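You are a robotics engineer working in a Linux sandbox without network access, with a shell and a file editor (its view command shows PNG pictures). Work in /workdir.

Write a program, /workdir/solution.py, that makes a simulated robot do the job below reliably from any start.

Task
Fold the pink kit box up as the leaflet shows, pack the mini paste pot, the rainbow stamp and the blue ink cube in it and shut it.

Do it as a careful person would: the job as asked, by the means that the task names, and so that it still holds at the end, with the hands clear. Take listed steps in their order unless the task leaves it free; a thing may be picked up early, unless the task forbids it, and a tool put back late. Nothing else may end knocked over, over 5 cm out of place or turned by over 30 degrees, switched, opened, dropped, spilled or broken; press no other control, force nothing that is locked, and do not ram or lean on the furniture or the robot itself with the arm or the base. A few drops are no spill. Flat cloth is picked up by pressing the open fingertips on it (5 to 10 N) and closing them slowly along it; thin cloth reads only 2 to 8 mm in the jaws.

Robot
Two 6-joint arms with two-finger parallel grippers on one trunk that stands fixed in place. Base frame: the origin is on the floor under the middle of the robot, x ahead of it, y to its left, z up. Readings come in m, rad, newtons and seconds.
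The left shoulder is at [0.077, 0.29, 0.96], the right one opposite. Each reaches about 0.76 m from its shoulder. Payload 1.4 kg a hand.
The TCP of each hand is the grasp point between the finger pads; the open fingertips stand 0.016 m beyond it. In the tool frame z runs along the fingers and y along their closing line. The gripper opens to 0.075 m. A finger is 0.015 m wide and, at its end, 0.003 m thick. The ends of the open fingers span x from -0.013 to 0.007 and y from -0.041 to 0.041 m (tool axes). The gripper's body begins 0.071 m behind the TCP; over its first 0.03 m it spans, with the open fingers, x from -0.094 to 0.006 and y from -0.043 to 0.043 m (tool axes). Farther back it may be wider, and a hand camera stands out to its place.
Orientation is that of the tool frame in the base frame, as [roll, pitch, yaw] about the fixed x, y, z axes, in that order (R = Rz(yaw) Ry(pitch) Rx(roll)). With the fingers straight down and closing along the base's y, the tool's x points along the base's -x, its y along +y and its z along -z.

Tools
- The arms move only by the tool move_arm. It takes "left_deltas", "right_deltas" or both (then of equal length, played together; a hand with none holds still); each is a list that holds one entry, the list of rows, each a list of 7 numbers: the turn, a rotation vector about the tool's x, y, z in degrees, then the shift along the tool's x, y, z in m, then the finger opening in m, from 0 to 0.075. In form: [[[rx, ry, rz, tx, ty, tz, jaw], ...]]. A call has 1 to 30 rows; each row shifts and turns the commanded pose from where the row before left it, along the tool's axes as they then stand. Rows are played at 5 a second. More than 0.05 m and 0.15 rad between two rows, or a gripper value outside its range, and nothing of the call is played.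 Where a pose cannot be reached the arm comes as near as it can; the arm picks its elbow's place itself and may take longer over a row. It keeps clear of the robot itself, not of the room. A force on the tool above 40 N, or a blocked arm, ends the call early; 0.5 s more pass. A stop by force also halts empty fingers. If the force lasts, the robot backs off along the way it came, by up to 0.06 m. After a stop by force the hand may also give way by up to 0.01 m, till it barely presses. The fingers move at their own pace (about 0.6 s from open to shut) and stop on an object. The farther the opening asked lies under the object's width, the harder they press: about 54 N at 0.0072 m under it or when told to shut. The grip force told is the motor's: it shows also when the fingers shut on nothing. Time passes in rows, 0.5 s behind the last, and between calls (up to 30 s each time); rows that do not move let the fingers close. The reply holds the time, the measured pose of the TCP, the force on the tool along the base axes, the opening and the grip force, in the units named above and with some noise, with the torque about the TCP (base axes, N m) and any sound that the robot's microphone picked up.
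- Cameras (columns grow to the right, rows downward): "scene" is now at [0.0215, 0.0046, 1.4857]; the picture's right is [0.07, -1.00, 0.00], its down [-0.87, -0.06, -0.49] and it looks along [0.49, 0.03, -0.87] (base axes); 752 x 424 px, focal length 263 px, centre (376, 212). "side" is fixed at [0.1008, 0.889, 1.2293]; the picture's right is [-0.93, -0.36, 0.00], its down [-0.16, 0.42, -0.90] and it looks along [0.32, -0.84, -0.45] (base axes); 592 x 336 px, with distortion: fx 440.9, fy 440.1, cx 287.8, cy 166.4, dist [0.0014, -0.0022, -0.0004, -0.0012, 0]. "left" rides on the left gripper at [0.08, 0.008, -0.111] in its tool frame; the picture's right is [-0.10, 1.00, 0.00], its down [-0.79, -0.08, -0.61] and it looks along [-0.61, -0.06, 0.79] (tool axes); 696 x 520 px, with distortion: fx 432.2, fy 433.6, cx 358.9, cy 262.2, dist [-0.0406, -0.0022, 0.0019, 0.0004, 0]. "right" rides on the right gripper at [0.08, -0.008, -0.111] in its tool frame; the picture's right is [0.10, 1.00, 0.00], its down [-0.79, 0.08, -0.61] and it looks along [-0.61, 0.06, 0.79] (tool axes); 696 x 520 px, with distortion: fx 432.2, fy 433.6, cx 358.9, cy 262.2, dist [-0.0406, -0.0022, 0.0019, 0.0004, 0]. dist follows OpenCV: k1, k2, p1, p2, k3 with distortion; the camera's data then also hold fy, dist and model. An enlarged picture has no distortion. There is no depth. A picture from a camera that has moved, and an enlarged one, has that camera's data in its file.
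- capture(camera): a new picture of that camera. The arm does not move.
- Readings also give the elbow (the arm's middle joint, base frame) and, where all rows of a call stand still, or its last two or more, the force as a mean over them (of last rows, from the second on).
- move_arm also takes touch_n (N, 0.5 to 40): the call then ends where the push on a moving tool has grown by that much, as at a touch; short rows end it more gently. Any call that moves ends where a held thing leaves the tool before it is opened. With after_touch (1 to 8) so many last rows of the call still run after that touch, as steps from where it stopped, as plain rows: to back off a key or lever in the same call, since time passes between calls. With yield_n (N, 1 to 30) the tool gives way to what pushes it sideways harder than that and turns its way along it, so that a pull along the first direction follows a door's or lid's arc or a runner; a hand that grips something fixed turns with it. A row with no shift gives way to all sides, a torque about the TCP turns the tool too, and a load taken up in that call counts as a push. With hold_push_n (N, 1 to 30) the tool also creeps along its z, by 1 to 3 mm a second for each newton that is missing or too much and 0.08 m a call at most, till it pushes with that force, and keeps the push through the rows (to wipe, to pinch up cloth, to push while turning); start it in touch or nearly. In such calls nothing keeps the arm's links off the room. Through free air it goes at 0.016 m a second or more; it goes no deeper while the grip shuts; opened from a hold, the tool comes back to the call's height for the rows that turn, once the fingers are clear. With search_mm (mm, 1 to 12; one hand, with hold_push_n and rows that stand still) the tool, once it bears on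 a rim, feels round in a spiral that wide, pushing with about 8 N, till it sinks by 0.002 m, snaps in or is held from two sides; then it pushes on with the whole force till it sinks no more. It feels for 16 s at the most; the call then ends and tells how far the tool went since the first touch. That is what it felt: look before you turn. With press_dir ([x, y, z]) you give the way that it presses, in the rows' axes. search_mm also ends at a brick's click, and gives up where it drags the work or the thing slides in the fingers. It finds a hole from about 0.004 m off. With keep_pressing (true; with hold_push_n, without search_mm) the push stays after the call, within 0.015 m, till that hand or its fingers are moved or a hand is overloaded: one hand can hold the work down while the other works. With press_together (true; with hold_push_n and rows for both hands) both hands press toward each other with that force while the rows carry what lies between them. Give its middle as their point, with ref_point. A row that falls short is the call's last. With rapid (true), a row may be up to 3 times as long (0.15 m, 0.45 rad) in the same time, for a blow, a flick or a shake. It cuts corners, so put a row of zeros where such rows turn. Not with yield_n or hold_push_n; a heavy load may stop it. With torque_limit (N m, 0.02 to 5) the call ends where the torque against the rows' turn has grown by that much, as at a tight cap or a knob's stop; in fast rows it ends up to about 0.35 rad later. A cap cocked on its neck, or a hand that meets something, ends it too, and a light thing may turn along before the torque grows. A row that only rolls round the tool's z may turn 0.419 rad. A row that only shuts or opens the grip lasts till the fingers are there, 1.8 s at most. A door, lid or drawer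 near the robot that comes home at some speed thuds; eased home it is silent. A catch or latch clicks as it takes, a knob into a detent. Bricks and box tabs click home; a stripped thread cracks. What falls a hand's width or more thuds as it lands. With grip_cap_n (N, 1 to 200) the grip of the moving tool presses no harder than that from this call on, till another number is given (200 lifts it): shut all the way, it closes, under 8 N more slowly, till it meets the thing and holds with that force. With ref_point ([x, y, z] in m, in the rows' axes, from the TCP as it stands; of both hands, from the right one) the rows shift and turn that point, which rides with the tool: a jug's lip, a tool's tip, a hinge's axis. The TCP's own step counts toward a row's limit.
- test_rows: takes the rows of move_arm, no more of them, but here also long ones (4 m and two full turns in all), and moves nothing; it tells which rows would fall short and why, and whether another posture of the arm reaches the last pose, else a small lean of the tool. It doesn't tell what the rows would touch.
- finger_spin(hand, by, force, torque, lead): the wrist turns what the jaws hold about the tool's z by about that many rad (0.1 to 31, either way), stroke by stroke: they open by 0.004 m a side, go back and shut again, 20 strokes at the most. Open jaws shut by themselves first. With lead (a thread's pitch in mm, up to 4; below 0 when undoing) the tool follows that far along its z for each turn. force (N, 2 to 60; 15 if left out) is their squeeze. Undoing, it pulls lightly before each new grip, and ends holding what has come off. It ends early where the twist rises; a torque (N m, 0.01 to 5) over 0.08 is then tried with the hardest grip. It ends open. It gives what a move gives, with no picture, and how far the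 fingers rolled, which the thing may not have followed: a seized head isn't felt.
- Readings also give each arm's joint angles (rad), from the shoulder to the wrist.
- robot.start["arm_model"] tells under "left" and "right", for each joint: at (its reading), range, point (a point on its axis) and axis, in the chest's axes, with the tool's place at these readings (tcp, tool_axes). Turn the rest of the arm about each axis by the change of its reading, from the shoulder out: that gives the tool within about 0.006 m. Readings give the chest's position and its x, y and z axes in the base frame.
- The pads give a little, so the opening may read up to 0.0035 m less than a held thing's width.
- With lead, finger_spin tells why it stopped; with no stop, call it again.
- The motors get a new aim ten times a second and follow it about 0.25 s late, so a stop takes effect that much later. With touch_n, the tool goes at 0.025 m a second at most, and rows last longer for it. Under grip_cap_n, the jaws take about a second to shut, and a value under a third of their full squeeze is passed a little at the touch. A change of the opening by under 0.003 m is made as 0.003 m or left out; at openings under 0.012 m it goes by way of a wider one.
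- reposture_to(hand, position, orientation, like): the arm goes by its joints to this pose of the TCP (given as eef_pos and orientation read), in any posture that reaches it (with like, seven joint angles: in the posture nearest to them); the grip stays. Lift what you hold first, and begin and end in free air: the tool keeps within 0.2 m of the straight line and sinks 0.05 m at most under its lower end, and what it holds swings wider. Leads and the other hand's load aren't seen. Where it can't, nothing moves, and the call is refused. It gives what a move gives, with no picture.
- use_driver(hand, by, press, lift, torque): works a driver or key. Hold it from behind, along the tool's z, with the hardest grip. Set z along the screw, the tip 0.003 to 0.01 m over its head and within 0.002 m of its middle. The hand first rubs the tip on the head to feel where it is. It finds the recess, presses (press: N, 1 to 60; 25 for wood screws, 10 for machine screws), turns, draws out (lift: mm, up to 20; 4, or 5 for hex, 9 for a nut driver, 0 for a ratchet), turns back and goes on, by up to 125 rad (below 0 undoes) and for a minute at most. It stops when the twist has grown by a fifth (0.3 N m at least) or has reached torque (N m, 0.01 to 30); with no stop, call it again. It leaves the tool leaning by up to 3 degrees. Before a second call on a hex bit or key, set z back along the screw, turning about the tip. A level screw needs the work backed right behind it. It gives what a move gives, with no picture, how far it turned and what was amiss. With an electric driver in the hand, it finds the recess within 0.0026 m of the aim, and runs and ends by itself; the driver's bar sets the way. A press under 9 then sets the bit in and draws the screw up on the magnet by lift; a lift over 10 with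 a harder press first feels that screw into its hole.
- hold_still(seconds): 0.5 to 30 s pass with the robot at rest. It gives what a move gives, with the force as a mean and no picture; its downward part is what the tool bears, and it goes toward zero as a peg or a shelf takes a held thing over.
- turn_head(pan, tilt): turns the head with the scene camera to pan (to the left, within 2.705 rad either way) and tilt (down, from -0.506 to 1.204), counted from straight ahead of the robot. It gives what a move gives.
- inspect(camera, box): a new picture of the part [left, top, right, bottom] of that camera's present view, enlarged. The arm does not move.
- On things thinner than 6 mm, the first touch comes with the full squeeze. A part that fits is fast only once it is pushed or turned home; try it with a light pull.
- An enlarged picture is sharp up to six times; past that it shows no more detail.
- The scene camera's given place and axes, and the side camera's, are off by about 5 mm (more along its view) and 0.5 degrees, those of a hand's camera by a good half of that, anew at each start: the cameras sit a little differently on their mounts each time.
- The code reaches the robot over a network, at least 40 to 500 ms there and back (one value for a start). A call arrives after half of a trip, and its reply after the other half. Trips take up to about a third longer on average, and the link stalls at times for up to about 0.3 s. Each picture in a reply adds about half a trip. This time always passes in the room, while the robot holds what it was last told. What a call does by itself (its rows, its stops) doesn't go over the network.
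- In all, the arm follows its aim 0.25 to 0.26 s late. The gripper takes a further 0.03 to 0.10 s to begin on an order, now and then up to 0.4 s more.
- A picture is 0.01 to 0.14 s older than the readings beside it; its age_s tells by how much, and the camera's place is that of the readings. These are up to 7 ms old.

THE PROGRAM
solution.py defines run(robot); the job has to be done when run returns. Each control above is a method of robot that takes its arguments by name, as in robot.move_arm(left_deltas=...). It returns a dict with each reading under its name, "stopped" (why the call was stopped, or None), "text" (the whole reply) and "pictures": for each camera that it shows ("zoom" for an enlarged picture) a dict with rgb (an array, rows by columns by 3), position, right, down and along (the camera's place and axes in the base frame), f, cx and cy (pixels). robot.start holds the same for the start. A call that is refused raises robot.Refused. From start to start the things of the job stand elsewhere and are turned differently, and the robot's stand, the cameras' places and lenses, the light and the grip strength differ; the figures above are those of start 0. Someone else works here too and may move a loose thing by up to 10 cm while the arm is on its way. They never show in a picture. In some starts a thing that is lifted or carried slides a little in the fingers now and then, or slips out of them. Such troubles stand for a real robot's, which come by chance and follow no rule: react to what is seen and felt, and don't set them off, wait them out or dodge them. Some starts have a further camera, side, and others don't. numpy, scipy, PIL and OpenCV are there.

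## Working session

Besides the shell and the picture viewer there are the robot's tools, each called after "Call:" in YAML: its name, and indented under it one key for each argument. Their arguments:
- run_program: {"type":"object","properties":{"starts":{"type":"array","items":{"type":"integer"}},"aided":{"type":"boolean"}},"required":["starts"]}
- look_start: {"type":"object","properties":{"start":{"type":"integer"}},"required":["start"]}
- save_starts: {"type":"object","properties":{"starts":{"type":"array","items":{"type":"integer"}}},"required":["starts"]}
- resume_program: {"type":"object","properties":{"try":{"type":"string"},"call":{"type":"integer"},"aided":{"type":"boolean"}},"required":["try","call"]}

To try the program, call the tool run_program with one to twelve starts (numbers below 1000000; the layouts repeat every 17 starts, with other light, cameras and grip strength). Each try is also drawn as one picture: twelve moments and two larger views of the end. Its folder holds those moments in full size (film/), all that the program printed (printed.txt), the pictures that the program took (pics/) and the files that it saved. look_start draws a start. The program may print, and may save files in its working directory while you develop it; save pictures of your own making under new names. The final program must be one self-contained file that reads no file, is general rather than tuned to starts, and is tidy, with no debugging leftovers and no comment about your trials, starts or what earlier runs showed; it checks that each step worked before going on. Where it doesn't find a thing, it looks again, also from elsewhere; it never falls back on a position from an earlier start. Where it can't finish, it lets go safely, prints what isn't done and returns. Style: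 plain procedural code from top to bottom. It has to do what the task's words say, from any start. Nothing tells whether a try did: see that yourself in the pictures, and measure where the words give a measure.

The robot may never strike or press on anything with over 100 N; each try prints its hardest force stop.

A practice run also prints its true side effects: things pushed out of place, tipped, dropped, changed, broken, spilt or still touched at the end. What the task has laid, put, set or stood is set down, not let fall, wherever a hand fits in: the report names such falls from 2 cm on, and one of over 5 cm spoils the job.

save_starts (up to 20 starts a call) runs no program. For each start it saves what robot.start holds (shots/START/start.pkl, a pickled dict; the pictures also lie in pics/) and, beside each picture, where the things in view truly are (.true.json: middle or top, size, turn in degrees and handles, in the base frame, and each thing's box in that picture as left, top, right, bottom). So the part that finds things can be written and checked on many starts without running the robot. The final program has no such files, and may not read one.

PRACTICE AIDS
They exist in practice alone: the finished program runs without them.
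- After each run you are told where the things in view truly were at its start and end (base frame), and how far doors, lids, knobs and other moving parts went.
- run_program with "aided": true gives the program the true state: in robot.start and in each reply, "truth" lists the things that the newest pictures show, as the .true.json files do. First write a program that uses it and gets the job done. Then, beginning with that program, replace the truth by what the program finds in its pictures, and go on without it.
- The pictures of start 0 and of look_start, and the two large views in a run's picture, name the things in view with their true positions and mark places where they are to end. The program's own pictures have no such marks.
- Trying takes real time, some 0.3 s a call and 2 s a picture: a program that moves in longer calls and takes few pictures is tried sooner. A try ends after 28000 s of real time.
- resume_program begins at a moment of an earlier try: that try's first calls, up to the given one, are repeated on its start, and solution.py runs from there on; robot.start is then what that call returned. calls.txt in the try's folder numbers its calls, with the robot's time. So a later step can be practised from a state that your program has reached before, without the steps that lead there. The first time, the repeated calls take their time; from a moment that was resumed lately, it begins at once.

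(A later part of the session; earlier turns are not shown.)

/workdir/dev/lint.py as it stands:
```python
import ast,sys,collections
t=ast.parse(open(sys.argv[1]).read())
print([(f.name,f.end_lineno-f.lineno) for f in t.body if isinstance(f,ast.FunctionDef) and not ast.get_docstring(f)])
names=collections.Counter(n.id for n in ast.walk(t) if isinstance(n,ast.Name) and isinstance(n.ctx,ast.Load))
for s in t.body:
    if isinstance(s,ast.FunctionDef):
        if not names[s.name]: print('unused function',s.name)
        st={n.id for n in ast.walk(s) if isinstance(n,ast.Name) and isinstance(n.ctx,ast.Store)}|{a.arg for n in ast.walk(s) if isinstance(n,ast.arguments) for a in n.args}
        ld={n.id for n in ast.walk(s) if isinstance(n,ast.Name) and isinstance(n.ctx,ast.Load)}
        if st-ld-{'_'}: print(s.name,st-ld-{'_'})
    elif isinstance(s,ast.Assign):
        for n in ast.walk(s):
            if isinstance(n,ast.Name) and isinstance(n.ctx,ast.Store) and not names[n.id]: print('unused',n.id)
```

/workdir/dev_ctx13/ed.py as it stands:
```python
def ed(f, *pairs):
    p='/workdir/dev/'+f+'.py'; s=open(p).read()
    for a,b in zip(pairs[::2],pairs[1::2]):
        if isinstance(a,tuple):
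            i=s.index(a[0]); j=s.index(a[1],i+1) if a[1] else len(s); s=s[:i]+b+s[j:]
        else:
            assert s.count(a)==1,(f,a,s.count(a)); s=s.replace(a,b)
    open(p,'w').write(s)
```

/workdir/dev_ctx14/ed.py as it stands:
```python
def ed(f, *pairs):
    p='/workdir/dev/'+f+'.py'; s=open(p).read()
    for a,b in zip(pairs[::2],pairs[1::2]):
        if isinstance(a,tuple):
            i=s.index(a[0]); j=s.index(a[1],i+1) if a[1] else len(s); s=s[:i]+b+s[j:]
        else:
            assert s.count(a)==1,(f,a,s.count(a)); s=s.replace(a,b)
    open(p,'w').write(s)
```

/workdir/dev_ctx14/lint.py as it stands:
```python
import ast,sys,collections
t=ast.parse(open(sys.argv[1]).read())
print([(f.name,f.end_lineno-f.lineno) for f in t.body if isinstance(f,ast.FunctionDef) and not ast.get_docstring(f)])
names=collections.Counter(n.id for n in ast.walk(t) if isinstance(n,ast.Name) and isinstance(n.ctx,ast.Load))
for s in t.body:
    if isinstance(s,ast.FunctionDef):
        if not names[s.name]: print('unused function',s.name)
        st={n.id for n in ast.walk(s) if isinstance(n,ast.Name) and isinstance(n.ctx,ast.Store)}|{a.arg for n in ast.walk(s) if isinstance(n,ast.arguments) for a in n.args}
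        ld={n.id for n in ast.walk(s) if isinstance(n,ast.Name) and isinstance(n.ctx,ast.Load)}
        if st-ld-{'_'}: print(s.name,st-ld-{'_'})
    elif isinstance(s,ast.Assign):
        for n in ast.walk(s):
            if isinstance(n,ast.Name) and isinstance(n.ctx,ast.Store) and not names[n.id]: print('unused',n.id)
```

```bash
cd /workdir; grep -B7 -A9 "Trouble" data/log_l14.txt | cut -c1-170; grep -B6 -A12 "Trouble" data/log_l15.txt | cut -c1-170; grep -h "^sweep" data/log_[hjl]*.txt | awk '{k=$2" "$3" "$5; n[k]++; s[k]+=$6; if($6>m[k])m[k]=$6} END{for(k in n) print k, n[k], s[k]/n[k], m[k]}' | sort; grep -h -E "^Trouble" runs/066*/printed.txt data/log_[hjl]*.txt | cut -c1-90 | sed 's/[0-9.]\+/N/g' | sort | uniq -c | sort -rn
```

```text
sweep right back ear left 3.635 1.243
LOOK 239 l  B 1/0.1>2/0.1 rs 78>78(75) cube 5 
  end 245 7 1 2 g0.0 
  borne 246 0 2 0 g0.0 ls=80 rs=76 rfe=85 rbe=142 B 2/0
LOOK 258 lr  B 2/0.0>1/0.1 cube 4 
OK fold the right back ear 258 ls=78 rs=80 rfe=87 rbe=81 rlw=2 512s
== fold the left front ear
Trouble: the hands find no way to fold the left front ear
go fold_ear
LOOK 261 lr  B 1/0.1>2/0.1 
== fold the left front ear
sweep left front ear right 3.922 0.834
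LOOK 266 r  B 1/0.1>1/0.1 
  end 272 -10 -1 -3 g0.0 
  borne 276 1 2 -1 g0.0 ls=79 lfe=147 rs=76 rfe=85 rbe=80 B 2/0
LOOK 287 lr  B 3/0.2>2/0.1 
OK fold the left front ear 287 wt=3 iw=-4 bw=3 l=-3 ls=80 lfe=83 rs=79 rfe=87 rbe=81 570s
turn the flap left 0.00
LOOK 526 lr  B 2/0.1>1/0.1 flap 60>64(59) 
OK fold the flap 526 fw=90 wt=90 iw=90 bw=23 l=7 flap=64 ls=90 lfe=90 lbe=83 llw=94 rs=90 rfe=90 rbe=98 rlw=95 1110s
== pack the pot, the stamp and the cube
move mini paste pot 0 right 1.114 0.0 [ 0.35 -0.  ]
LOOK 531 r  B 1/0.1>1/0.3 pot 84? 
Trouble: the mini paste pot is not to be seen
go pack shift_thing look_again
LOOK 536 lr  B 1/0.2>0/0.1 
== pack the pot, the stamp and the cube
move mini paste pot 0 right 1.592 0.0 [0.35 0.  ]
LOOK 540 r  B 0/0.1>1/0.2 
  grip 545 -1 0 -1 g39.0 
  put 551 -1 -1 0 g39.0 
LOOK 557 lr  B 1/0.2>0/0.1 
== pack the pot, the stamp and the cube
move rainbow stamp 0 right 3.244 36.0 [0.34 0.06]
LOOK 561 r  B 1/0.2>1/0.3 
  grip 570 3 1 3 g34.5 
left back left 19 4.58342 6.473
left front right 16 3.82737 4.523
right back left 30 2.5957 4.341
right front right 16 4.03706 5.126
     15 Trouble: no hand finds a way to move the rainbow stamp
     13 Trouble: the mini paste pot is nowhere to be seen
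      8 Trouble: left hand out of reach, approached as far as the arm can: row N (row N: the arm w
      6 Trouble: the rainbow stamp is nowhere to be seen
      6 Trouble: the left hand finds no free way
      4 Trouble: the inner wall has not rolled over
      4 Trouble: could not fold the left lid wing
      3 Trouble: right hand out of reach, approached as far as the arm can: row N (row N: the ar
      2 Trouble: the left hand cannot reach so far
      2 Trouble: the left camera does not see the blank
      2 Trouble: the hands find no way to fold the left front ear
      1 Trouble: the mini paste pot is not to be seen
      1 Trouble: the mini paste pot is not in the grip
      1 Trouble: the hands find no way to fold the left back ear
      1 Trouble: the blue ink cube has slipped out of the fingers
      1 Trouble: stopped in row N (right hand): the held thing left the tool; the commanded pose i
      1 Trouble: right hand out of reach, approached as far as the arm can: row N (row N: the arm 
      1 Trouble: left hand out of reach, approached as far as the arm can: row N (row N: the arm
      1 Trouble: left hand out of reach, approached as far as the arm can: row N (row N: joint N a
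      1 Trouble: could not pack the pot, the stamp and the cube
      1 Trouble: could not give both sides their first bend
```

```bash
cd /workdir; cat dev/head.py; wc -l dev/*.py; ls keep
```

```text
"""Fold the pink kit box as the leaflet shows, pack the paste pot, the stamp and the ink cube in it, and shut it.

The box is modelled as flat panels on hinges. Its pose and the hinges' angles are fitted to the cameras' pictures
before and after each step, and each motion is picked from many candidates by reach and clearance. The arms are soft
and their readings are off, so they are first calibrated against the flat blank and then driven with a lead for
friction, sag and the force that they are to exert. Folded card springs back, so each crease is bent well past its
place and held there a while.

Poses are 4x4 matrices in the base frame, lengths are in metres, hinge angles in degrees and joint angles in radians.
`h` names a hand, `a` is its arm's record, `G` a pose of its tool, `B` a pose of the box and `v` a prepared picture.

All that is known about the room is kept in the dictionary S:
    B, ang      the box's pose and the angles of its hinges
    seen        the angles as the cameras last confirmed them
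    locked      whether the front wall's tabs have clicked home
    board       the pose of the project board; `place` is where the box is folded on it
    things, lie the loose things' poses, and which way up each lies
    missing     the things that have to be looked for; `lost` ones may have tipped over
    aloft       the things that were picked up and have not been set down by hand since
    carrying    whether a loose thing is in the fingers
    held        for each hand that grips the box: the panel, and the tool's pose on it
    arm         each arm's model, calibration, aim and measured state
    r, heard    the latest reply, and the sounds that the replies told of
    scene       a whole picture of the scene camera; `scene fix` corrects that camera's pose
    balance     each camera's white balance
    again       how often the present step has been tried in vain
"""
   170 dev/act.py
    39 dev/base0.py
    27 dev/cal.py
    60 dev/cal0.py
    22 dev/cam.py
   125 dev/core.py
   144 dev/ctl.py
   109 dev/dbg.py
     5 dev/dumps.py
     8 dev/ed.py
    17 dev/expo.py
    41 dev/fitcol.py
   173 dev/geo.py
    27 dev/head.py
   184 dev/job1.py
    69 dev/job2.py
    83 dev/job3.py
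    62 dev/job4.py
    93 dev/job5.py
    28 dev/kin.py
    13 dev/lint.py
     5 dev/main.py
    15 dev/plot.py
   165 dev/see.py
     8 dev/shots.py
     8 dev/show.py
   117 dev/things.py
   122 dev/tidy.py
    58 dev/vis0.py
    28 dev/vt.py
  2025 total
final_v1.py
h12_0060.pkl
h12_0064.pkl
h12_0067.pkl
h12_0070.pkl
h12_0073.pkl
h12_0076.pkl
h12_0080.pkl
h12_0083.pkl
h12_0087.pkl
h12_0090.pkl
h12_0093.pkl
h12_0096.pkl
h12_0099.pkl
h15_0058.pkl
h15_0062.pkl
h15_0065.pkl
h15_0068.pkl
h15_0071.pkl
h15_0074.pkl
h15_0078.pkl
h15_0081.pkl
h15_0085.pkl
h15_0088.pkl
h15_0091.pkl
h15_0094.pkl
h15_0097.pkl
h16_0058.pkl
h16_0063.pkl
h16_0080.pkl
h16_0083.pkl
h16_0086.pkl
h16_0089.pkl
h16_0092.pkl
h16_0095.pkl
h16_0099.pkl
```

```bash
cd /workdir/dev; grep -n "dazzled" *.py; python3 - <<'E'
from ed import ed
ed('head.py', "    balance     each camera's white balance\n", "    balance     each camera's white balance; `dazzled` holds the hand cameras that were found to be overexposed\n")
E
cd ..; python3 dev/tidy.py solution.py; python3 dev/lint.py solution.py; wc solution.py; cp solution.py keep/final_v2.py
```

```text
ctl.py:13:    S.update(robot=robot, arm={h: make_arm(robot.start, h) for h in H}, held={}, things={}, lie=dict.fromkeys(SIZES, 0), missing=set(SIZES), lost=set(), aloft=set(), dazzled=set(), carrying=False, seen=dict(FLAT), heard='', locked=False, again=0)
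dbg.py:48:    S.clear(); S.update(copy.deepcopy(s), robot=robot); S.setdefault('again', 0); S.setdefault('dazzled', set()); S.setdefault('lie', dict.fromkeys(SIZES, 0)); S.setdefault('lost', set()); S.setdefault('aloft', set()); S.setdefault('carrying', False); S['scene']['rgb'] = np.zeros(S['scene']['rgb'], np.uint8)
see.py:45:    if camera in H and (glare & within).sum() > 40 + 0.2 * within.sum(): S['dazzled'].add(camera)
see.py:46:    if camera in S['dazzled']:
[('unit', 1), ('moved', 1), ('fk', 1), ('other', 1), ('read_pose', 1), ('dwell', 1), ('gap', 1), ('lifted', 1), ('is_round', 1), ('camera_pose', 1), ('hand_view', 1), ('posture', 1), ('resting_now', 1), ('unpin', 1), ('in_way', 1), ('others', 1), ('inside', 1), ('note', 1), ('logcall', 6), ('from_truth', 16), ('errors', 12), ('snapshot', 3), ('restore', 1), ('look', 14), ('mark', 3), ('load', 1), ('resume', 1), ('angles', 4), ('rep', 1), ('which', 3), ('fake', 12), ('rest_of', 1), ('guard', 3), ('begin', 3), ('run', 1)]
unused function get_ready
unused function resume
unused function fake
fake {'settle', 'dwell', 'anchor'}
unused function rest_of
unused function run
  1523  18511 123796 solution.pyTraceback (most recent call last):
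  File "<stdin>", line 2, in <module>
  File "/workdir/dev/ed.py", line 2, in ed
    p='/workdir/dev/'+f+'.py'; s=open(p).read()
                                 ~~~~^^^
FileNotFoundError: [Errno 2] No such file or directory: '/workdir/dev/head.py.py'
Traceback (most recent call last):
  File "/workdir/dev/tidy.py", line 110, in <module>
    text = '\n'.join(block(tree.body, 0)).rstrip() + '\n'
                     ~~~~~^^^^^^^^^^^^^^
  File "/workdir/dev/tidy.py", line 76, in block
    before = [l for n in sorted(own) if n < s.lineno for l in comment(own.pop(n), indent)]; text = statement(s, indent)
                                                                                                   ~~~~~~~~~^^^^^^^^^^^
  File "/workdir/dev/tidy.py", line 88, in statement
    if isinstance(s, ast.FunctionDef): return emit(lines[s.lineno - 1].strip(), indent) + block(s.body, indent + 4)
                                                                                          ~~~~~^^^^^^^^^^^^^^^^^^^^
  File "/workdir/dev/tidy.py", line 76, in block
    before = [l for n in sorted(own) if n < s.lineno for l in comment(own.pop(n), indent)]; text = statement(s, indent)
                                                                                                   ~~~~~~~~~^^^^^^^^^^^
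  File "/workdir/dev/tidy.py", line 94, in statement
    word = 'while' if isinstance(s, ast.While) else 'if'; t = seg(s.test); out = emit('%s %s:' % (word, t), indent, '%s (%s):' % (word, t)) + block(s.body, indent + 4)
                                                                                                                                              ~~~~~^^^^^^^^^^^^^^^^^^^^
  File "/workdir/dev/tidy.py", line 76, in block
    before = [l for n in sorted(own) if n < s.lineno for l in comment(own.pop(n), indent)]; text = statement(s, indent)
                                                                                                   ~~~~~~~~~^^^^^^^^^^^
  File "/workdir/dev/tidy.py", line 108, in statement
    m = re.match(r'(.*? [-+*|]?= )(.*)', text); alt = '%s(%s)' % m.groups() if not (isinstance(s, ast.Assign) and len(s.targets) > 1) else None
                                                                 ^^^^^^^^
AttributeError: 'NoneType' object has no attribute 'groups'
```

```bash
cd /workdir/dev; python3 - <<'E'
from ed import ed
ed('head', "    balance     each camera's white balance\n", "    balance     each camera's white balance; `dazzled` holds the hand cameras that were found to be overexposed\n")
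E
cat tidy.py; cat lint.py
```

```text
"""Build the final solution.py from the dev parts: strip the hooks, one statement a line, wrap long lines."""
import ast, io, re, sys, tokenize, functools, textwrap, glob
W = 120
HOOKS = {'note', 'rep', 'mark', 'logcall'}
parts = ['head', 'core', 'ctl', 'geo', 'see', 'cal', 'things', 'act'] + ['job%d' % i for i in range(1, 6)] + ['main']
src = ''.join(open('/workdir/dev/%s.py' % p).read() for p in parts)
tree = ast.parse(src); lines = src.split('\n')
own, trailing = {}, {}
for t in tokenize.generate_tokens(io.StringIO(src).readline):
    if t.type == tokenize.COMMENT: (own if lines[t.start[0] - 1].lstrip().startswith('#') else trailing)[t.start[0]] = t.string
def seg(a, b=None):
    b = b or a; L = lines[a.lineno - 1:b.end_lineno]; L[-1] = L[-1][:b.end_col_offset]; L[0] = L[0][a.col_offset:]
    return '  '.join(l.strip() for l in L)
def hook(s):
    if isinstance(s, ast.Expr) and isinstance(s.value, ast.Call) and getattr(s.value.func, 'id', '') in HOOKS: return True
    return isinstance(s, ast.Assign) and re.match(r"\w+\['(dbg|matched)'\] =", seg(s))
OPS = {'for': 0, 'if': 1, 'else': 1, 'or': 2, 'and': 3, '<': 6, '>': 6, '==': 6, '!=': 6, '<=': 6, '>=': 6, '|': 4, '&': 4, '+': 5, '-': 5, '*': 8, '/': 8, '@': 8, '%': 8}
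def wrap(text, indent):
    """Cheapest way to break a line inside its brackets: cost and lines."""
    toks = [t for t in tokenize.generate_tokens(io.StringIO(text).readline) if t.string.strip()]
    n = len(toks); space = [0] + [toks[i].start[1] - toks[i - 1].end[1] for i in range(1, n)]; T = [t.string for t in toks]; head = text.endswith(':')
    commas, opened = {}, []
    for i, t in enumerate(T):
        if t in '([{': opened.append(i); commas[i] = 0
        elif t in ')]}': opened.pop()
        elif t == ',' and opened: commas[opened[-1]] = 2
    bound, on = [], False
    for t in T: on = t in ('for', 'lambda') or on and t not in ('in', ':'); bound.append(on)
    states = {(indent, (), indent): (0, ())}
    for i in range(n):
        new = {}; forced = space[i] > 1
        for (col, stack, start), (cost, breaks) in states.items():
            options = [] if forced and stack else [(0, None)]
            if i and stack and T[i] not in ')]}':
                depth = len(stack); price = None
                if T[i - 1] == ',' and space[i]: price = 0.5 + 30 * bound[i]
                elif T[i] in OPS and space[i] and i + 1 < n and space[i + 1] and T[i - 1] not in '([{,': price = OPS[T[i]] + 1.5 * stack[-1][1] * (T[i] not in ('for', 'if', 'else'))
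                if price is not None or forced: options.append((10 + 6 * depth + (price or 0), stack[-1][0]))
                if T[i - 1] in '([{': options.append((17 + 6 * depth, -(start + 4 + 4 * (head and start == indent))))
            for price, to in options:
                st, s0 = stack, start
                if to is None: c = col + min(1, space[i])
                else:
                    c = s0 = abs(to); price += max(0, c - 45) / 8 + 0.002 * (W - col) ** 2 / 10
                    if to < 0: st = stack[:-1] + ((c,) + stack[-1][1:],)
                    if head and c == indent + 4: price += 3
                c += len(T[i])
                if c > W: continue
                if T[i] in '([{': st = st + ((c, commas[i]),)
                elif T[i] in ')]}': st = st[:-1]
                key = (c, st, s0)
                if cost + price < new.get(key, (1e9,))[0]: new[key] = (cost + price, breaks + ((i, abs(to)),) if to is not None else breaks)
        states = dict(sorted(new.items(), key=lambda kv: kv[1][0])[:1500])
    if not states: return 1e9, []
    cost, breaks = min(states.values()); breaks = dict(breaks); out = ' ' * indent
    for i, t in enumerate(T): out += ('\n' + ' ' * breaks[i] if i in breaks else ' ' * min(1, space[i])) + t
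    return cost, out.split('\n')
def emit(text, indent, bracketed=None):
    if indent + len(text) <= W: return [' ' * indent + re.sub('  +', ' ', text)]
    tries = [wrap(text, indent)]
    if bracketed: c, l = wrap(bracketed, indent); tries.append((c - 3, l))
    cost, out = min(tries); assert cost < 1e8, text
    return out
def docstring(s, indent):
    text = s.value.value; pad = ' ' * indent
    if indent + len(text) + 6 <= W and '\n' not in text: return [pad + '"""' + text + '"""']
    if indent == 0: return ('"""' + text + '"""').split('\n')
    return textwrap.wrap('"""' + ' '.join(text.split()) + '"""', W, initial_indent=pad, subsequent_indent=pad)
def comment(text, indent):
    m = re.match(r'# ---- (.*?) -+$', text)
    if m: return ['', '', ('# ---- %s ' % (m[1][0].upper() + m[1][1:])).ljust(W, '-'), '']
    return textwrap.wrap(text[2:], W, initial_indent=' ' * indent + '# ', subsequent_indent=' ' * indent + '# ')
def block(body, indent):
    out = []; body = [s for s in body if not hook(s)]; assert body
    for k, s in enumerate(body):
        before = [l for n in sorted(own) if n < s.lineno for l in comment(own.pop(n), indent)]; text = statement(s, indent)
        nested = text[0].lstrip().startswith(('def ', 'class ')); simple = not hasattr(s, 'body')
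        if simple and s.end_lineno in trailing and (k + 1 == len(body) or body[k + 1].lineno > s.end_lineno):
            c = trailing.pop(s.end_lineno)
            if len(text) == 1 and len(text[0]) + len(c) + 2 <= W: text[0] += '  ' + c
            else: before += comment(c, indent)
        gap = [''] * (2 if indent == 0 else 1) * nested
        out += (gap if k else []) + before + text + gap
    return out
def statement(s, indent):
    src_ = lambda e: seg(e)
    if isinstance(s, ast.Expr) and isinstance(s.value, ast.Constant): return docstring(s, indent)
    if isinstance(s, ast.FunctionDef): return emit(lines[s.lineno - 1].strip(), indent) + block(s.body, indent + 4)
    if isinstance(s, ast.ClassDef): return [lines[s.lineno - 1]] + block(s.body, 4)
    if isinstance(s, ast.Assign) and isinstance(s.value, ast.Lambda):
        head, body = re.match(r'lambda ?(.*?): (.*)', seg(s.value)).groups()
        return emit('def %s(%s):' % (seg(s.targets[0]), head), indent) + emit('return ' + body, indent + 4, 'return (%s)' % body)
    if isinstance(s, (ast.If, ast.While)):
        word = 'while' if isinstance(s, ast.While) else 'if'; t = seg(s.test); out = emit('%s %s:' % (word, t), indent, '%s (%s):' % (word, t)) + block(s.body, indent + 4)
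        while len(s.orelse) == 1 and isinstance(s.orelse[0], ast.If):
            s = s.orelse[0]; t = seg(s.test); out += emit('elif %s:' % t, indent, 'elif (%s):' % t) + block(s.body, indent + 4)
        return out + ([' ' * indent + 'else:'] + block(s.orelse, indent + 4) if s.orelse else [])
    if isinstance(s, ast.For):
        out = emit('for %s in %s:' % (seg(s.target), seg(s.iter)), indent) + block(s.body, indent + 4)
        return out + ([' ' * indent + 'else:'] + block(s.orelse, indent + 4) if s.orelse else [])
    if isinstance(s, ast.Try):
        out = [' ' * indent + 'try:'] + block(s.body, indent + 4)
        for h in s.handlers: out += [' ' * indent + 'except %s%s:' % (seg(h.type), ' as ' + h.name if h.name else '')] + block(h.body, indent + 4)
        return out
    text = seg(s); alt = None
    if isinstance(s, ast.Return) and s.value: alt = 'return (%s)' % text[7:]
    elif isinstance(s, (ast.Assign, ast.AugAssign)):
        m = re.match(r'(.*? [-+*|]?= )(.*)', text); alt = '%s(%s)' % m.groups() if not (isinstance(s, ast.Assign) and len(s.targets) > 1) else None
    return emit(text, indent, alt)
text = '\n'.join(block(tree.body, 0)).rstrip() + '\n'
text = re.sub(r'\n{4,}', '\n\n\n', text); text = re.sub(r'\n{3}(?= )', '\n\n', text); text = re.sub(r'(-{5}\n)\n+', r'\1\n', text)
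assert not trailing and not own, (trailing, own)
# the result has to be the same program, less the hooks
class Plain(ast.NodeTransformer):
    def visit_Expr(self, s): return None if isinstance(s.value, ast.Constant) or self.dev and hook(s) else s
    def visit_Assign(self, s):
        if self.dev and hook(s): return None
        if isinstance(s.value, ast.Lambda): return ast.FunctionDef(s.targets[0].id, s.value.args, [ast.Return(s.value.body)], [], lineno=0)
        return s
def plain(t, dev): p = Plain(); p.dev = dev; return ast.unparse(p.visit(t))
assert plain(ast.parse(src), True) == plain(ast.parse(text), False)
open(sys.argv[1], 'w').write(text); print(text.count('\n'), 'lines')
import ast,sys,collections
t=ast.parse(open(sys.argv[1]).read())
print([(f.name,f.end_lineno-f.lineno) for f in t.body if isinstance(f,ast.FunctionDef) and not ast.get_docstring(f)])
names=collections.Counter(n.id for n in ast.walk(t) if isinstance(n,ast.Name) and isinstance(n.ctx,ast.Load))
for s in t.body:
    if isinstance(s,ast.FunctionDef):
        if not names[s.name]: print('unused function',s.name)
        st={n.id for n in ast.walk(s) if isinstance(n,ast.Name) and isinstance(n.ctx,ast.Store)}|{a.arg for n in ast.walk(s) if isinstance(n,ast.arguments) for a in n.args}
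        ld={n.id for n in ast.walk(s) if isinstance(n,ast.Name) and isinstance(n.ctx,ast.Load)}
        if st-ld-{'_'}: print(s.name,st-ld-{'_'})
    elif isinstance(s,ast.Assign):
        for n in ast.walk(s):
            if isinstance(n,ast.Name) and isinstance(n.ctx,ast.Store) and not names[n.id]: print('unused',n.id)
```

```bash
cd /workdir/dev; sed -i 's/(\.\*? \[-+\*|\]?= )/(.*? [-+*|\&]?= )/' tidy.py; grep -n '?= )' tidy.py | cut -c1-120; cd ..; python3 dev/tidy.py solution.py && python3 dev/lint.py solution.py; wc solution.py
```

```text
108:        m = re.match(r'(.*? [-+*|&]?= )(.*)', text); alt = '%s(%s)' % m.groups() if not (isinstance(s, ast.Assign) a
111:text = re.sub(r'\n{4,}', '\n\n\n', text); text = re.sub(r'\n{3}(?= )', '\n\n', text); text = re.sub(r'(-{5}\n)\n+', 
2856 lines
[('unit', 1), ('moved', 1), ('fk', 1), ('other', 1), ('read_pose', 1), ('dwell', 1), ('gap', 1), ('lifted', 1), ('is_round', 1), ('camera_pose', 2), ('hand_view', 1), ('posture', 1), ('resting_now', 1), ('unpin', 2), ('in_way', 1), ('others', 1), ('inside', 1)]
unused function run
  2856  17656 123777 solution.py
```

```bash
cd /workdir; cp solution.py keep/final_v2.py; python3 -c "import ast;ast.parse(open('solution.py').read())"; grep -n "open(\|pickle\|truth" solution.py | head
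```

```text
(no output)
```

Call:
run_program:
  starts: [3060,3061,3062,3063,3064,3065,3066,3067,3068,3069]

```text
start 3060: the program ran to its end; ended at 1517 s after 653 calls; force stops 0; side effects: kit paste on the floor; kit paste was dropped, not set down; picture: runs/073_start3060/film.png
truly, at the start (base frame, m): pink kit box middle [0.322, 0.087, 0.739], turned 34.0 degrees; mini paste pot middle [0.407, -0.169, 0.749], turned -32.0 degrees; pink kit box inside top [0.321, 0.088, 0.74], turned 34.0 degrees; rainbow stamp middle [0.496, -0.224, 0.749], turned 139.0 degrees; blue ink cube middle [0.641, 0.037, 0.748], turned -88.0 degrees; pink kit box left side middle [0.232, 0.028, 0.739], turned to -0.0 degrees (shut 90.0, open 0.0); pink kit box back wall middle [0.261, 0.18, 0.739], turned to -0.0 degrees (shut 90.0, open 0.0); pink kit box left back ear middle [0.172, 0.12, 0.739], turned to 0.0 degrees (shut 90.0, open 0.0); black project board middle [0.367, 0.105, 0.734], turned -44.0 degrees; pink kit box left front ear middle [0.294, -0.065, 0.739], turned to -0.0 degrees (shut 90.0, open 0.0); pink kit box inner wall middle [0.414, -0.052, 0.739], turned to 0.0 degrees (shut 90.0, open 0.0); pink kit box right side middle [0.411, 0.146, 0.739], turned to -0.0 degrees (shut 90.0, open 0.0); pink kit box front wall middle [0.383, -0.005, 0.739], turned to -0.0 degrees (shut 90.0, open 0.0); pink kit box right back ear middle [0.35, 0.238, 0.739], turned to 0.0 degrees (shut 90.0, open 0.0); pink kit box wall top middle [0.399, -0.029, 0.739], turned to 0.0 degrees (shut 90.0, open 0.0); pink kit box lid middle [0.201, 0.269, 0.739], turned to 0.0 degrees (shut 90.0, open 0.0)
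truly, at the end (base frame, m): pink kit box middle [0.381, 0.029, 0.739], turned 5.0 degrees; mini paste pot middle [0.529, -0.05, 0.02], turned -41.0 degrees; pink kit box inside top [0.381, 0.03, 0.74], turned 5.0 degrees; rainbow stamp middle [0.496, -0.224, 0.749], turned 139.0 degrees; blue ink cube middle [0.641, 0.037, 0.748], turned -88.0 degrees; pink kit box lid flap middle [0.357, 0.301, 0.861], turned to 59.3 degrees (shut 90.0, open 0.0); pink kit box left lid wing middle [0.288, 0.217, 0.818], turned to 92.4 degrees (shut 90.0, open 0.0); pink kit box lid middle [0.363, 0.231, 0.798], turned to 9.8 degrees (shut 90.0, open 0.0); shut purple tin middle [0.085, 0.552, 0.74], turned -33.0 degrees; shut green tin middle [0.164, 0.624, 0.74], turned -40.0 degrees; pink kit box wall top middle [0.389, -0.054, 0.791], turned to 86.3 degrees (shut 90.0, open 0.0); pink kit box left front ear middle [0.337, -0.058, 0.765], turned to 89.6 degrees (shut 90.0, open 0.0); pink kit box right lid wing middle [0.44, 0.231, 0.818], turned to 93.3 degrees (shut 90.0, open 0.0); pink kit box front wall middle [0.389, -0.056, 0.765], turned to 89.5 degrees (shut 90.0, open 0.0); pink kit box inner wall middle [0.388, -0.051, 0.766], turned to 92.9 degrees (shut 90.0, open 0.0); shut orange tin middle [0.082, 0.636, 0.74], turned -65.0 degrees
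truly, parts that move: pink kit box left side turns from 90 (shut) to 0 (open) degrees: -0 at the start, -0 to 143.7 on the way, 89.8 at the end; pink kit box back wall turns from 90 (shut) to 0 (open) degrees: -0 at the start, -8.3 to 20 on the way, 20 at the end; pink kit box left back ear turns from 90 (shut) to 0 (open) degrees: 0 at the start, -6.8 to 151.4 on the way, 87.1 at the end; pink kit box left front ear turns from 90 (shut) to 0 (open) degrees: -0 at the start, -6.4 to 156.3 on the way, 89.6 at the end; pink kit box inner wall turns from 90 (shut) to 0 (open) degrees: 0 at the start, 0 to 108.1 on the way, 92.9 at the end; pink kit box right side turns from 90 (shut) to 0 (open) degrees: -0 at the start, -0 to 144.1 on the way, 89.3 at the end; pink kit box front wall turns from 90 (shut) to 0 (open) degrees: -0 at the start, -0 to 90.7 on the way, 89.5 at the end; pink kit box right back ear turns from 90 (shut) to 0 (open) degrees: 0 at the start, -7.5 to 172 on the way, 99.2 at the end
Trouble: stopped in row 4 (right hand): the held thing left the tool; the commanded pose is now the measured one
Trouble: the mini paste pot has slipped out of the fingers
Trouble: the mini paste pot is not to be seen
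Trouble: the mini paste pot is not well in the grip
Trouble: the mini paste pot is not to be seen
Trouble: the mini paste pot is not to be seen
Trouble: the mini paste pot is not to be seen
Trouble: the mini paste pot is not to be seen
Trouble: the mini paste pot is not to be seen
Trouble: the mini paste pot is not to be seen
Trouble: the mini paste pot is not to be seen
Trouble: the mini paste pot is not to be seen
Trouble: the mini paste pot is not to be seen
Trouble: the mini paste pot is not to be seen
Trouble: the mini paste pot is not to be seen
Trouble: could not pack the pot, the stamp and the cube
Not done: pack the pot, the stamp and the cube; shut the lid

start 3061: the program ran to its end; ended at 1160 s after 628 calls; force stops 0; side effects: none; picture: runs/073_start3061/film.png
truly, at the start (base frame, m): pink kit box middle [0.367, 0.16, 0.739], turned -1.0 degrees; mini paste pot middle [0.436, -0.162, 0.752], turned 92.0 degrees; pink kit box inside top [0.367, 0.161, 0.74], turned -1.0 degrees; rainbow stamp middle [0.365, -0.167, 0.749], turned -100.0 degrees; blue ink cube middle [0.226, -0.164, 0.748], turned -133.0 degrees; pink kit box left side middle [0.26, 0.161, 0.739], turned to -0.0 degrees (shut 90.0, open 0.0); pink kit box front wall middle [0.366, 0.049, 0.739], turned to -0.0 degrees (shut 90.0, open 0.0); pink kit box left front ear middle [0.259, 0.049, 0.739], turned to -0.0 degrees (shut 90.0, open 0.0); black project board middle [0.373, 0.171, 0.734], turned -91.0 degrees; pink kit box wall top middle [0.366, 0.021, 0.739], turned to -0.0 degrees (shut 90.0, open 0.0); pink kit box inner wall middle [0.366, -0.007, 0.739], turned to -0.0 degrees (shut 90.0, open 0.0); pink kit box right side middle [0.475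, 0.158, 0.739], turned to -0.0 degrees (shut 90.0, open 0.0); pink kit box back wall middle [0.369, 0.27, 0.739], turned to -0.0 degrees (shut 90.0, open 0.0); pink kit box left back ear middle [0.262, 0.271, 0.739], turned to 0.0 degrees (shut 90.0, open 0.0); pink kit box right front ear middle [0.473, 0.047, 0.739], turned to -0.0 degrees (shut 90.0, open 0.0); pink kit box right back ear middle [0.475, 0.268, 0.739], turned to 0.0 degrees (shut 90.0, open 0.0)
truly, at the end (base frame, m): pink kit box middle [0.384, 0.03, 0.739], turned 5.0 degrees; mini paste pot middle [0.349, -0.001, 0.754], turned -173.0 degrees; pink kit box inside top [0.384, 0.032, 0.74], turned 5.0 degrees; rainbow stamp middle [0.344, 0.063, 0.751], turned -176.0 degrees; blue ink cube middle [0.414, 0.006, 0.75], turned -40.0 degrees; pink kit box wall top middle [0.391, -0.052, 0.791], turned to 83.9 degrees (shut 90.0, open 0.0); pink kit box left front ear middle [0.339, -0.056, 0.765], turned to 89.6 degrees (shut 90.0, open 0.0); pink kit box front wall middle [0.391, -0.054, 0.765], turned to 89.5 degrees (shut 90.0, open 0.0); pink kit box inner wall middle [0.391, -0.049, 0.766], turned to 95.3 degrees (shut 90.0, open 0.0); red ribbon reel middle [0.5, -0.37, 0.739], turned -90.0 degrees; pink kit box lid flap middle [0.39, -0.046, 0.763], turned to 86.0 degrees (shut 90.0, open 0.0); pink kit box right front ear middle [0.443, -0.047, 0.765], turned to 89.6 degrees (shut 90.0, open 0.0); pink kit box left side middle [0.303, 0.024, 0.765], turned to 89.5 degrees (shut 90.0, open 0.0); pink kit box left lid wing middle [0.308, 0.026, 0.767], turned to 92.9 degrees (shut 90.0, open 0.0); pink kit box lid middle [0.384, 0.036, 0.788], turned to 94.0 degrees (shut 90.0, open 0.0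); black project board middle [0.373, 0.171, 0.734], turned -91.0 degrees
truly, parts that move: pink kit box left side turns from 90 (shut) to 0 (open) degrees: -0 at the start, -3.5 to 143.6 on the way, 89.5 at the end; pink kit box front wall turns from 90 (shut) to 0 (open) degrees: -0 at the start, -0 to 90.8 on the way, 89.5 at the end; pink kit box left front ear turns from 90 (shut) to 0 (open) degrees: -0 at the start, -6.4 to 162.2 on the way, 89.6 at the end; pink kit box wall top turns from 90 (shut) to 0 (open) degrees: -0 at the start, -0 to 94.1 on the way, 83.9 at the end; pink kit box inner wall turns from 90 (shut) to 0 (open) degrees: -0 at the start, -0 to 107.9 on the way, 95.3 at the end; pink kit box right side turns from 90 (shut) to 0 (open) degrees: -0 at the start, -0 to 144.2 on the way, 89.5 at the end; pink kit box back wall turns from 90 (shut) to 0 (open) degrees: -0 at the start, -23.5 to 90.5 on the way, 90.5 at the end; pink kit box left back ear turns from 90 (shut) to 0 (open) degrees: 0 at the start, -6.5 to 151.6 on the way, 90 at the end

start 3062: the program ran to its end; ended at 1416 s after 617 calls; force stops 0; side effects: none; picture: runs/073_start3062/film.png
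truly, at the start (base frame, m): pink kit box middle [0.35, 0.104, 0.739], turned 47.0 degrees; mini paste pot middle [0.586, 0.061, 0.752], turned -40.0 degrees; pink kit box inside top [0.349, 0.105, 0.74], turned 47.0 degrees; rainbow stamp middle [0.41, -0.118, 0.749], turned 60.0 degrees; blue ink cube middle [0.599, -0.055, 0.748], turned 25.0 degrees; pink kit box left front ear middle [0.359, -0.05, 0.739], turned to -0.0 degrees (shut 90.0, open 0.0); black project board middle [0.345, 0.115, 0.734], turned -43.0 degrees; pink kit box back wall middle [0.268, 0.179, 0.739], turned to -0.0 degrees (shut 90.0, open 0.0); pink kit box left side middle [0.277, 0.025, 0.739], turned to -0.0 degrees (shut 90.0, open 0.0); pink kit box left back ear middle [0.196, 0.1, 0.739], turned to 0.0 degrees (shut 90.0, open 0.0); pink kit box right side middle [0.422, 0.183, 0.739], turned to -0.0 degrees (shut 90.0, open 0.0); pink kit box right back ear middle [0.341, 0.257, 0.739], turned to 0.0 degrees (shut 90.0, open 0.0); pink kit box front wall middle [0.431, 0.029, 0.739], turned to -0.0 degrees (shut 90.0, open 0.0); pink kit box wall top middle [0.452, 0.01, 0.739], turned to -0.0 degrees (shut 90.0, open 0.0); pink kit box inner wall middle [0.472, -0.009, 0.739], turned to -0.0 degrees (shut 90.0, open 0.0); pink kit box lid middle [0.19, 0.251, 0.739], turned to 0.0 degrees (shut 90.0, open 0.0)
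truly, at the end (base frame, m): pink kit box middle [0.381, 0.029, 0.739], turned 5.0 degrees; mini paste pot middle [0.343, 0.068, 0.754], turned -83.0 degrees; pink kit box inside top [0.38, 0.03, 0.74], turned 5.0 degrees; rainbow stamp middle [0.35, -0.002, 0.751], turned 5.0 degrees; blue ink cube middle [0.415, 0.01, 0.75], turned 94.0 degrees; pink kit box lid flap middle [0.355, 0.316, 0.835], turned to 62.4 degrees (shut 90.0, open 0.0); pink kit box left lid wing middle [0.286, 0.227, 0.806], turned to 92.1 degrees (shut 90.0, open 0.0); pink kit box lid middle [0.362, 0.237, 0.785], turned to -1.1 degrees (shut 90.0, open 0.0); shut green tin middle [0.164, 0.624, 0.74], turned -40.0 degrees; pink kit box wall top middle [0.388, -0.054, 0.791], turned to 86.1 degrees (shut 90.0, open 0.0); pink kit box left front ear middle [0.336, -0.058, 0.765], turned to 89.6 degrees (shut 90.0, open 0.0); pink kit box right lid wing middle [0.438, 0.241, 0.806], turned to 94.1 degrees (shut 90.0, open 0.0); pink kit box front wall middle [0.388, -0.056, 0.765], turned to 89.5 degrees (shut 90.0, open 0.0); pink kit box inner wall middle [0.388, -0.051, 0.766], turned to 93.1 degrees (shut 90.0, open 0.0); pink kit box right front ear middle [0.44, -0.049, 0.765], turned to 89.6 degrees (shut 90.0, open 0.0); pink kit box left side middle [0.3, 0.021, 0.765], turned to 89.4 degrees (shut 90.0, open 0.0)
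truly, parts that move: pink kit box left front ear turns from 90 (shut) to 0 (open) degrees: -0 at the start, -6.6 to 156.5 on the way, 89.6 at the end; pink kit box back wall turns from 90 (shut) to 0 (open) degrees: -0 at the start, -3.8 to 23.5 on the way, 21.1 at the end; pink kit box left side turns from 90 (shut) to 0 (open) degrees: -0 at the start, -0 to 143.8 on the way, 89.4 at the end; pink kit box left back ear turns from 90 (shut) to 0 (open) degrees: 0 at the start, -7.2 to 154.4 on the way, 87.8 at the end; pink kit box right side turns from 90 (shut) to 0 (open) degrees: -0 at the start, -0 to 144.2 on the way, 89.2 at the end; pink kit box right back ear turns from 90 (shut) to 0 (open) degrees: 0 at the start, -7.7 to 172 on the way, 96.7 at the end; pink kit box front wall turns from 90 (shut) to 0 (open) degrees: -0 at the start, -0 to 90.7 on the way, 89.5 at the end; pink kit box wall top turns from 90 (shut) to 0 (open) degrees: -0 at the start, -0 to 96.1 on the way, 86.1 at the end
Trouble: the front wall lies 23 mm from where it was expected
Trouble: the left hand finds no way to shut the lid
Trouble: the left hand finds no way to shut the lid
Trouble: the left hand finds no way to shut the lid
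Trouble: the left hand finds no way to shut the lid
Trouble: could not shut the lid
Not done: shut the lid

start 3063: the program ran to its end; ended at 1523 s after 740 calls; force stops 0; side effects: none; picture: runs/073_start3063/film.png
truly, at the start (base frame, m): pink kit box middle [0.316, 0.126, 0.739], turned 47.0 degrees; mini paste pot middle [0.592, 0.071, 0.752], turned 122.0 degrees; pink kit box inside top [0.315, 0.126, 0.74], turned 47.0 degrees; rainbow stamp middle [0.503, -0.172, 0.749], turned -53.0 degrees; blue ink cube middle [0.369, -0.13, 0.748], turned -122.0 degrees; black project board middle [0.311, 0.137, 0.734], turned -43.0 degrees; pink kit box left side middle [0.242, 0.048, 0.739], turned to -0.0 degrees (shut 90.0, open 0.0); pink kit box back wall middle [0.235, 0.202, 0.739], turned to -0.0 degrees (shut 90.0, open 0.0); pink kit box right side middle [0.389, 0.203, 0.739], turned to -0.0 degrees (shut 90.0, open 0.0); pink kit box front wall middle [0.396, 0.05, 0.739], turned to -0.0 degrees (shut 90.0, open 0.0); pink kit box left back ear middle [0.163, 0.124, 0.739], turned to 0.0 degrees (shut 90.0, open 0.0); pink kit box wall top middle [0.417, 0.03, 0.739], turned to -0.0 degrees (shut 90.0, open 0.0); pink kit box left front ear middle [0.323, -0.029, 0.739], turned to -0.0 degrees (shut 90.0, open 0.0); pink kit box right back ear middle [0.309, 0.279, 0.739], turned to 0.0 degrees (shut 90.0, open 0.0); pink kit box right front ear middle [0.47, 0.127, 0.739], turned to -0.0 degrees (shut 90.0, open 0.0); pink kit box inner wall middle [0.437, 0.011, 0.739], turned to -0.0 degrees (shut 90.0, open 0.0)
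truly, at the end (base frame, m): pink kit box middle [0.38, 0.03, 0.739], turned 5.0 degrees; mini paste pot middle [0.405, 0.069, 0.754], turned 170.0 degrees; pink kit box inside top [0.38, 0.031, 0.74], turned 5.0 degrees; rainbow stamp middle [0.349, -0.003, 0.751], turned 5.0 degrees; blue ink cube middle [0.345, 0.06, 0.75], turned 93.0 degrees; shut purple tin middle [0.085, 0.552, 0.74], turned -33.0 degrees; shut green tin middle [0.164, 0.624, 0.74], turned -40.0 degrees; pink kit box wall top middle [0.388, -0.052, 0.791], turned to 86.8 degrees (shut 90.0, open 0.0); pink kit box left front ear middle [0.336, -0.057, 0.765], turned to 89.6 degrees (shut 90.0, open 0.0); pink kit box front wall middle [0.388, -0.055, 0.765], turned to 89.5 degrees (shut 90.0, open 0.0); pink kit box inner wall middle [0.387, -0.05, 0.766], turned to 92.4 degrees (shut 90.0, open 0.0); pink kit box lid flap middle [0.387, -0.046, 0.763], turned to 85.6 degrees (shut 90.0, open 0.0); shut orange tin middle [0.082, 0.636, 0.74], turned -65.0 degrees; pink kit box right front ear middle [0.439, -0.047, 0.765], turned to 89.6 degrees (shut 90.0, open 0.0); pink kit box left side middle [0.299, 0.022, 0.765], turned to 89.8 degrees (shut 90.0, open 0.0); pink kit box left lid wing middle [0.303, 0.025, 0.767], turned to 92.1 degrees (shut 90.0, open 0.0)
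truly, parts that move: pink kit box left side turns from 90 (shut) to 0 (open) degrees: -0 at the start, -0 to 143.7 on the way, 89.8 at the end; pink kit box back wall turns from 90 (shut) to 0 (open) degrees: -0 at the start, -12.7 to 90.6 on the way, 90.6 at the end; pink kit box right side turns from 90 (shut) to 0 (open) degrees: -0 at the start, -0 to 143.3 on the way, 89.5 at the end; pink kit box front wall turns from 90 (shut) to 0 (open) degrees: -0 at the start, -0 to 90.6 on the way, 89.5 at the end; pink kit box left back ear turns from 90 (shut) to 0 (open) degrees: 0 at the start, -7 to 172 on the way, 98.1 at the end; pink kit box wall top turns from 90 (shut) to 0 (open) degrees: -0 at the start, -0 to 102.2 on the way, 86.8 at the end; pink kit box left front ear turns from 90 (shut) to 0 (open) degrees: -0 at the start, -6.4 to 155.8 on the way, 89.6 at the end; pink kit box right back ear turns from 90 (shut) to 0 (open) degrees: 0 at the start, -6.6 to 172 on the way, 95.6 at the end
Trouble: stopped in row 6 (right hand): the held thing left the tool; the commanded pose is now the measured one
Trouble: the blue ink cube has slipped out of the fingers

start 3064: the program ran to its end; ended at 1264 s after 664 calls; force stops 0; side effects: none; picture: runs/073_start3064/film.png
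truly, at the start (base frame, m): pink kit box middle [0.399, 0.065, 0.739], turned 45.0 degrees; mini paste pot middle [0.537, -0.179, 0.752], turned 156.0 degrees; pink kit box inside top [0.398, 0.066, 0.74], turned 45.0 degrees; rainbow stamp middle [0.441, -0.163, 0.749], turned 101.0 degrees; blue ink cube middle [0.679, -0.023, 0.748], turned 138.0 degrees; pink kit box back wall middle [0.321, 0.144, 0.739], turned to -0.0 degrees (shut 90.0, open 0.0); black project board middle [0.395, 0.077, 0.734], turned -45.0 degrees; pink kit box left back ear middle [0.246, 0.068, 0.739], turned to 0.0 degrees (shut 90.0, open 0.0); pink kit box left side middle [0.323, -0.01, 0.739], turned to -0.0 degrees (shut 90.0, open 0.0); pink kit box right back ear middle [0.397, 0.218, 0.739], turned to 0.0 degrees (shut 90.0, open 0.0); pink kit box left front ear middle [0.402, -0.089, 0.739], turned to -0.0 degrees (shut 90.0, open 0.0); pink kit box lid middle [0.246, 0.219, 0.739], turned to 0.0 degrees (shut 90.0, open 0.0); pink kit box right side middle [0.475, 0.141, 0.739], turned to -0.0 degrees (shut 90.0, open 0.0); pink kit box left lid wing middle [0.173, 0.153, 0.739], turned to 0.0 degrees (shut 90.0, open 0.0); pink kit box front wall middle [0.478, -0.013, 0.739], turned to -0.0 degrees (shut 90.0, open 0.0); pink kit box right lid wing middle [0.312, 0.291, 0.739], turned to 0.0 degrees (shut 90.0, open 0.0)
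truly, at the end (base frame, m): pink kit box middle [0.379, 0.03, 0.739], turned 6.0 degrees; mini paste pot middle [0.414, 0.005, 0.754], turned 24.0 degrees; pink kit box inside top [0.379, 0.031, 0.74], turned 6.0 degrees; rainbow stamp middle [0.347, -0.002, 0.751], turned -174.0 degrees; blue ink cube middle [0.409, 0.067, 0.75], turned 92.0 degrees; shut purple tin middle [0.085, 0.552, 0.74], turned -33.0 degrees; shut green tin middle [0.164, 0.624, 0.74], turned -40.0 degrees; pink kit box wall top middle [0.387, -0.053, 0.791], turned to 85.9 degrees (shut 90.0, open 0.0); pink kit box left front ear middle [0.336, -0.058, 0.765], turned to 89.6 degrees (shut 90.0, open 0.0); pink kit box front wall middle [0.388, -0.055, 0.765], turned to 89.5 degrees (shut 90.0, open 0.0); pink kit box inner wall middle [0.387, -0.05, 0.766], turned to 93.3 degrees (shut 90.0, open 0.0); pink kit box lid flap middle [0.387, -0.046, 0.763], turned to 86.2 degrees (shut 90.0, open 0.0); shut orange tin middle [0.082, 0.636, 0.74], turned -65.0 degrees; pink kit box right front ear middle [0.439, -0.047, 0.765], turned to 89.6 degrees (shut 90.0, open 0.0); pink kit box left side middle [0.298, 0.022, 0.765], turned to 89.5 degrees (shut 90.0, open 0.0); pink kit box left lid wing middle [0.303, 0.024, 0.767], turned to 92.6 degrees (shut 90.0, open 0.0)
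truly, parts that move: pink kit box back wall turns from 90 (shut) to 0 (open) degrees: -0 at the start, -14.8 to 90.5 on the way, 90.5 at the end; pink kit box left back ear turns from 90 (shut) to 0 (open) degrees: 0 at the start, -6.8 to 152.7 on the way, 89.5 at the end; pink kit box left side turns from 90 (shut) to 0 (open) degrees: -0 at the start, -0 to 143.5 on the way, 89.5 at the end; pink kit box right back ear turns from 90 (shut) to 0 (open) degrees: 0 at the start, -7.7 to 172 on the way, 97.5 at the end; pink kit box left front ear turns from 90 (shut) to 0 (open) degrees: -0 at the start, -6.4 to 161.8 on the way, 89.6 at the end; pink kit box lid turns from 90 (shut) to 0 (open) degrees: 0 at the start, -2.4 to 93.8 on the way, 93.8 at the end; pink kit box right side turns from 90 (shut) to 0 (open) degrees: -0 at the start, -0 to 144.2 on the way, 89.5 at the end; pink kit box left lid wing turns from 90 (shut) to 0 (open) degrees: 0 at the start, 0 to 160.9 on the way, 92.6 at the end

start 3065: the program ran to its end; ended at 1257 s after 630 calls; force stops 0; side effects: none; picture: runs/073_start3065/film.png
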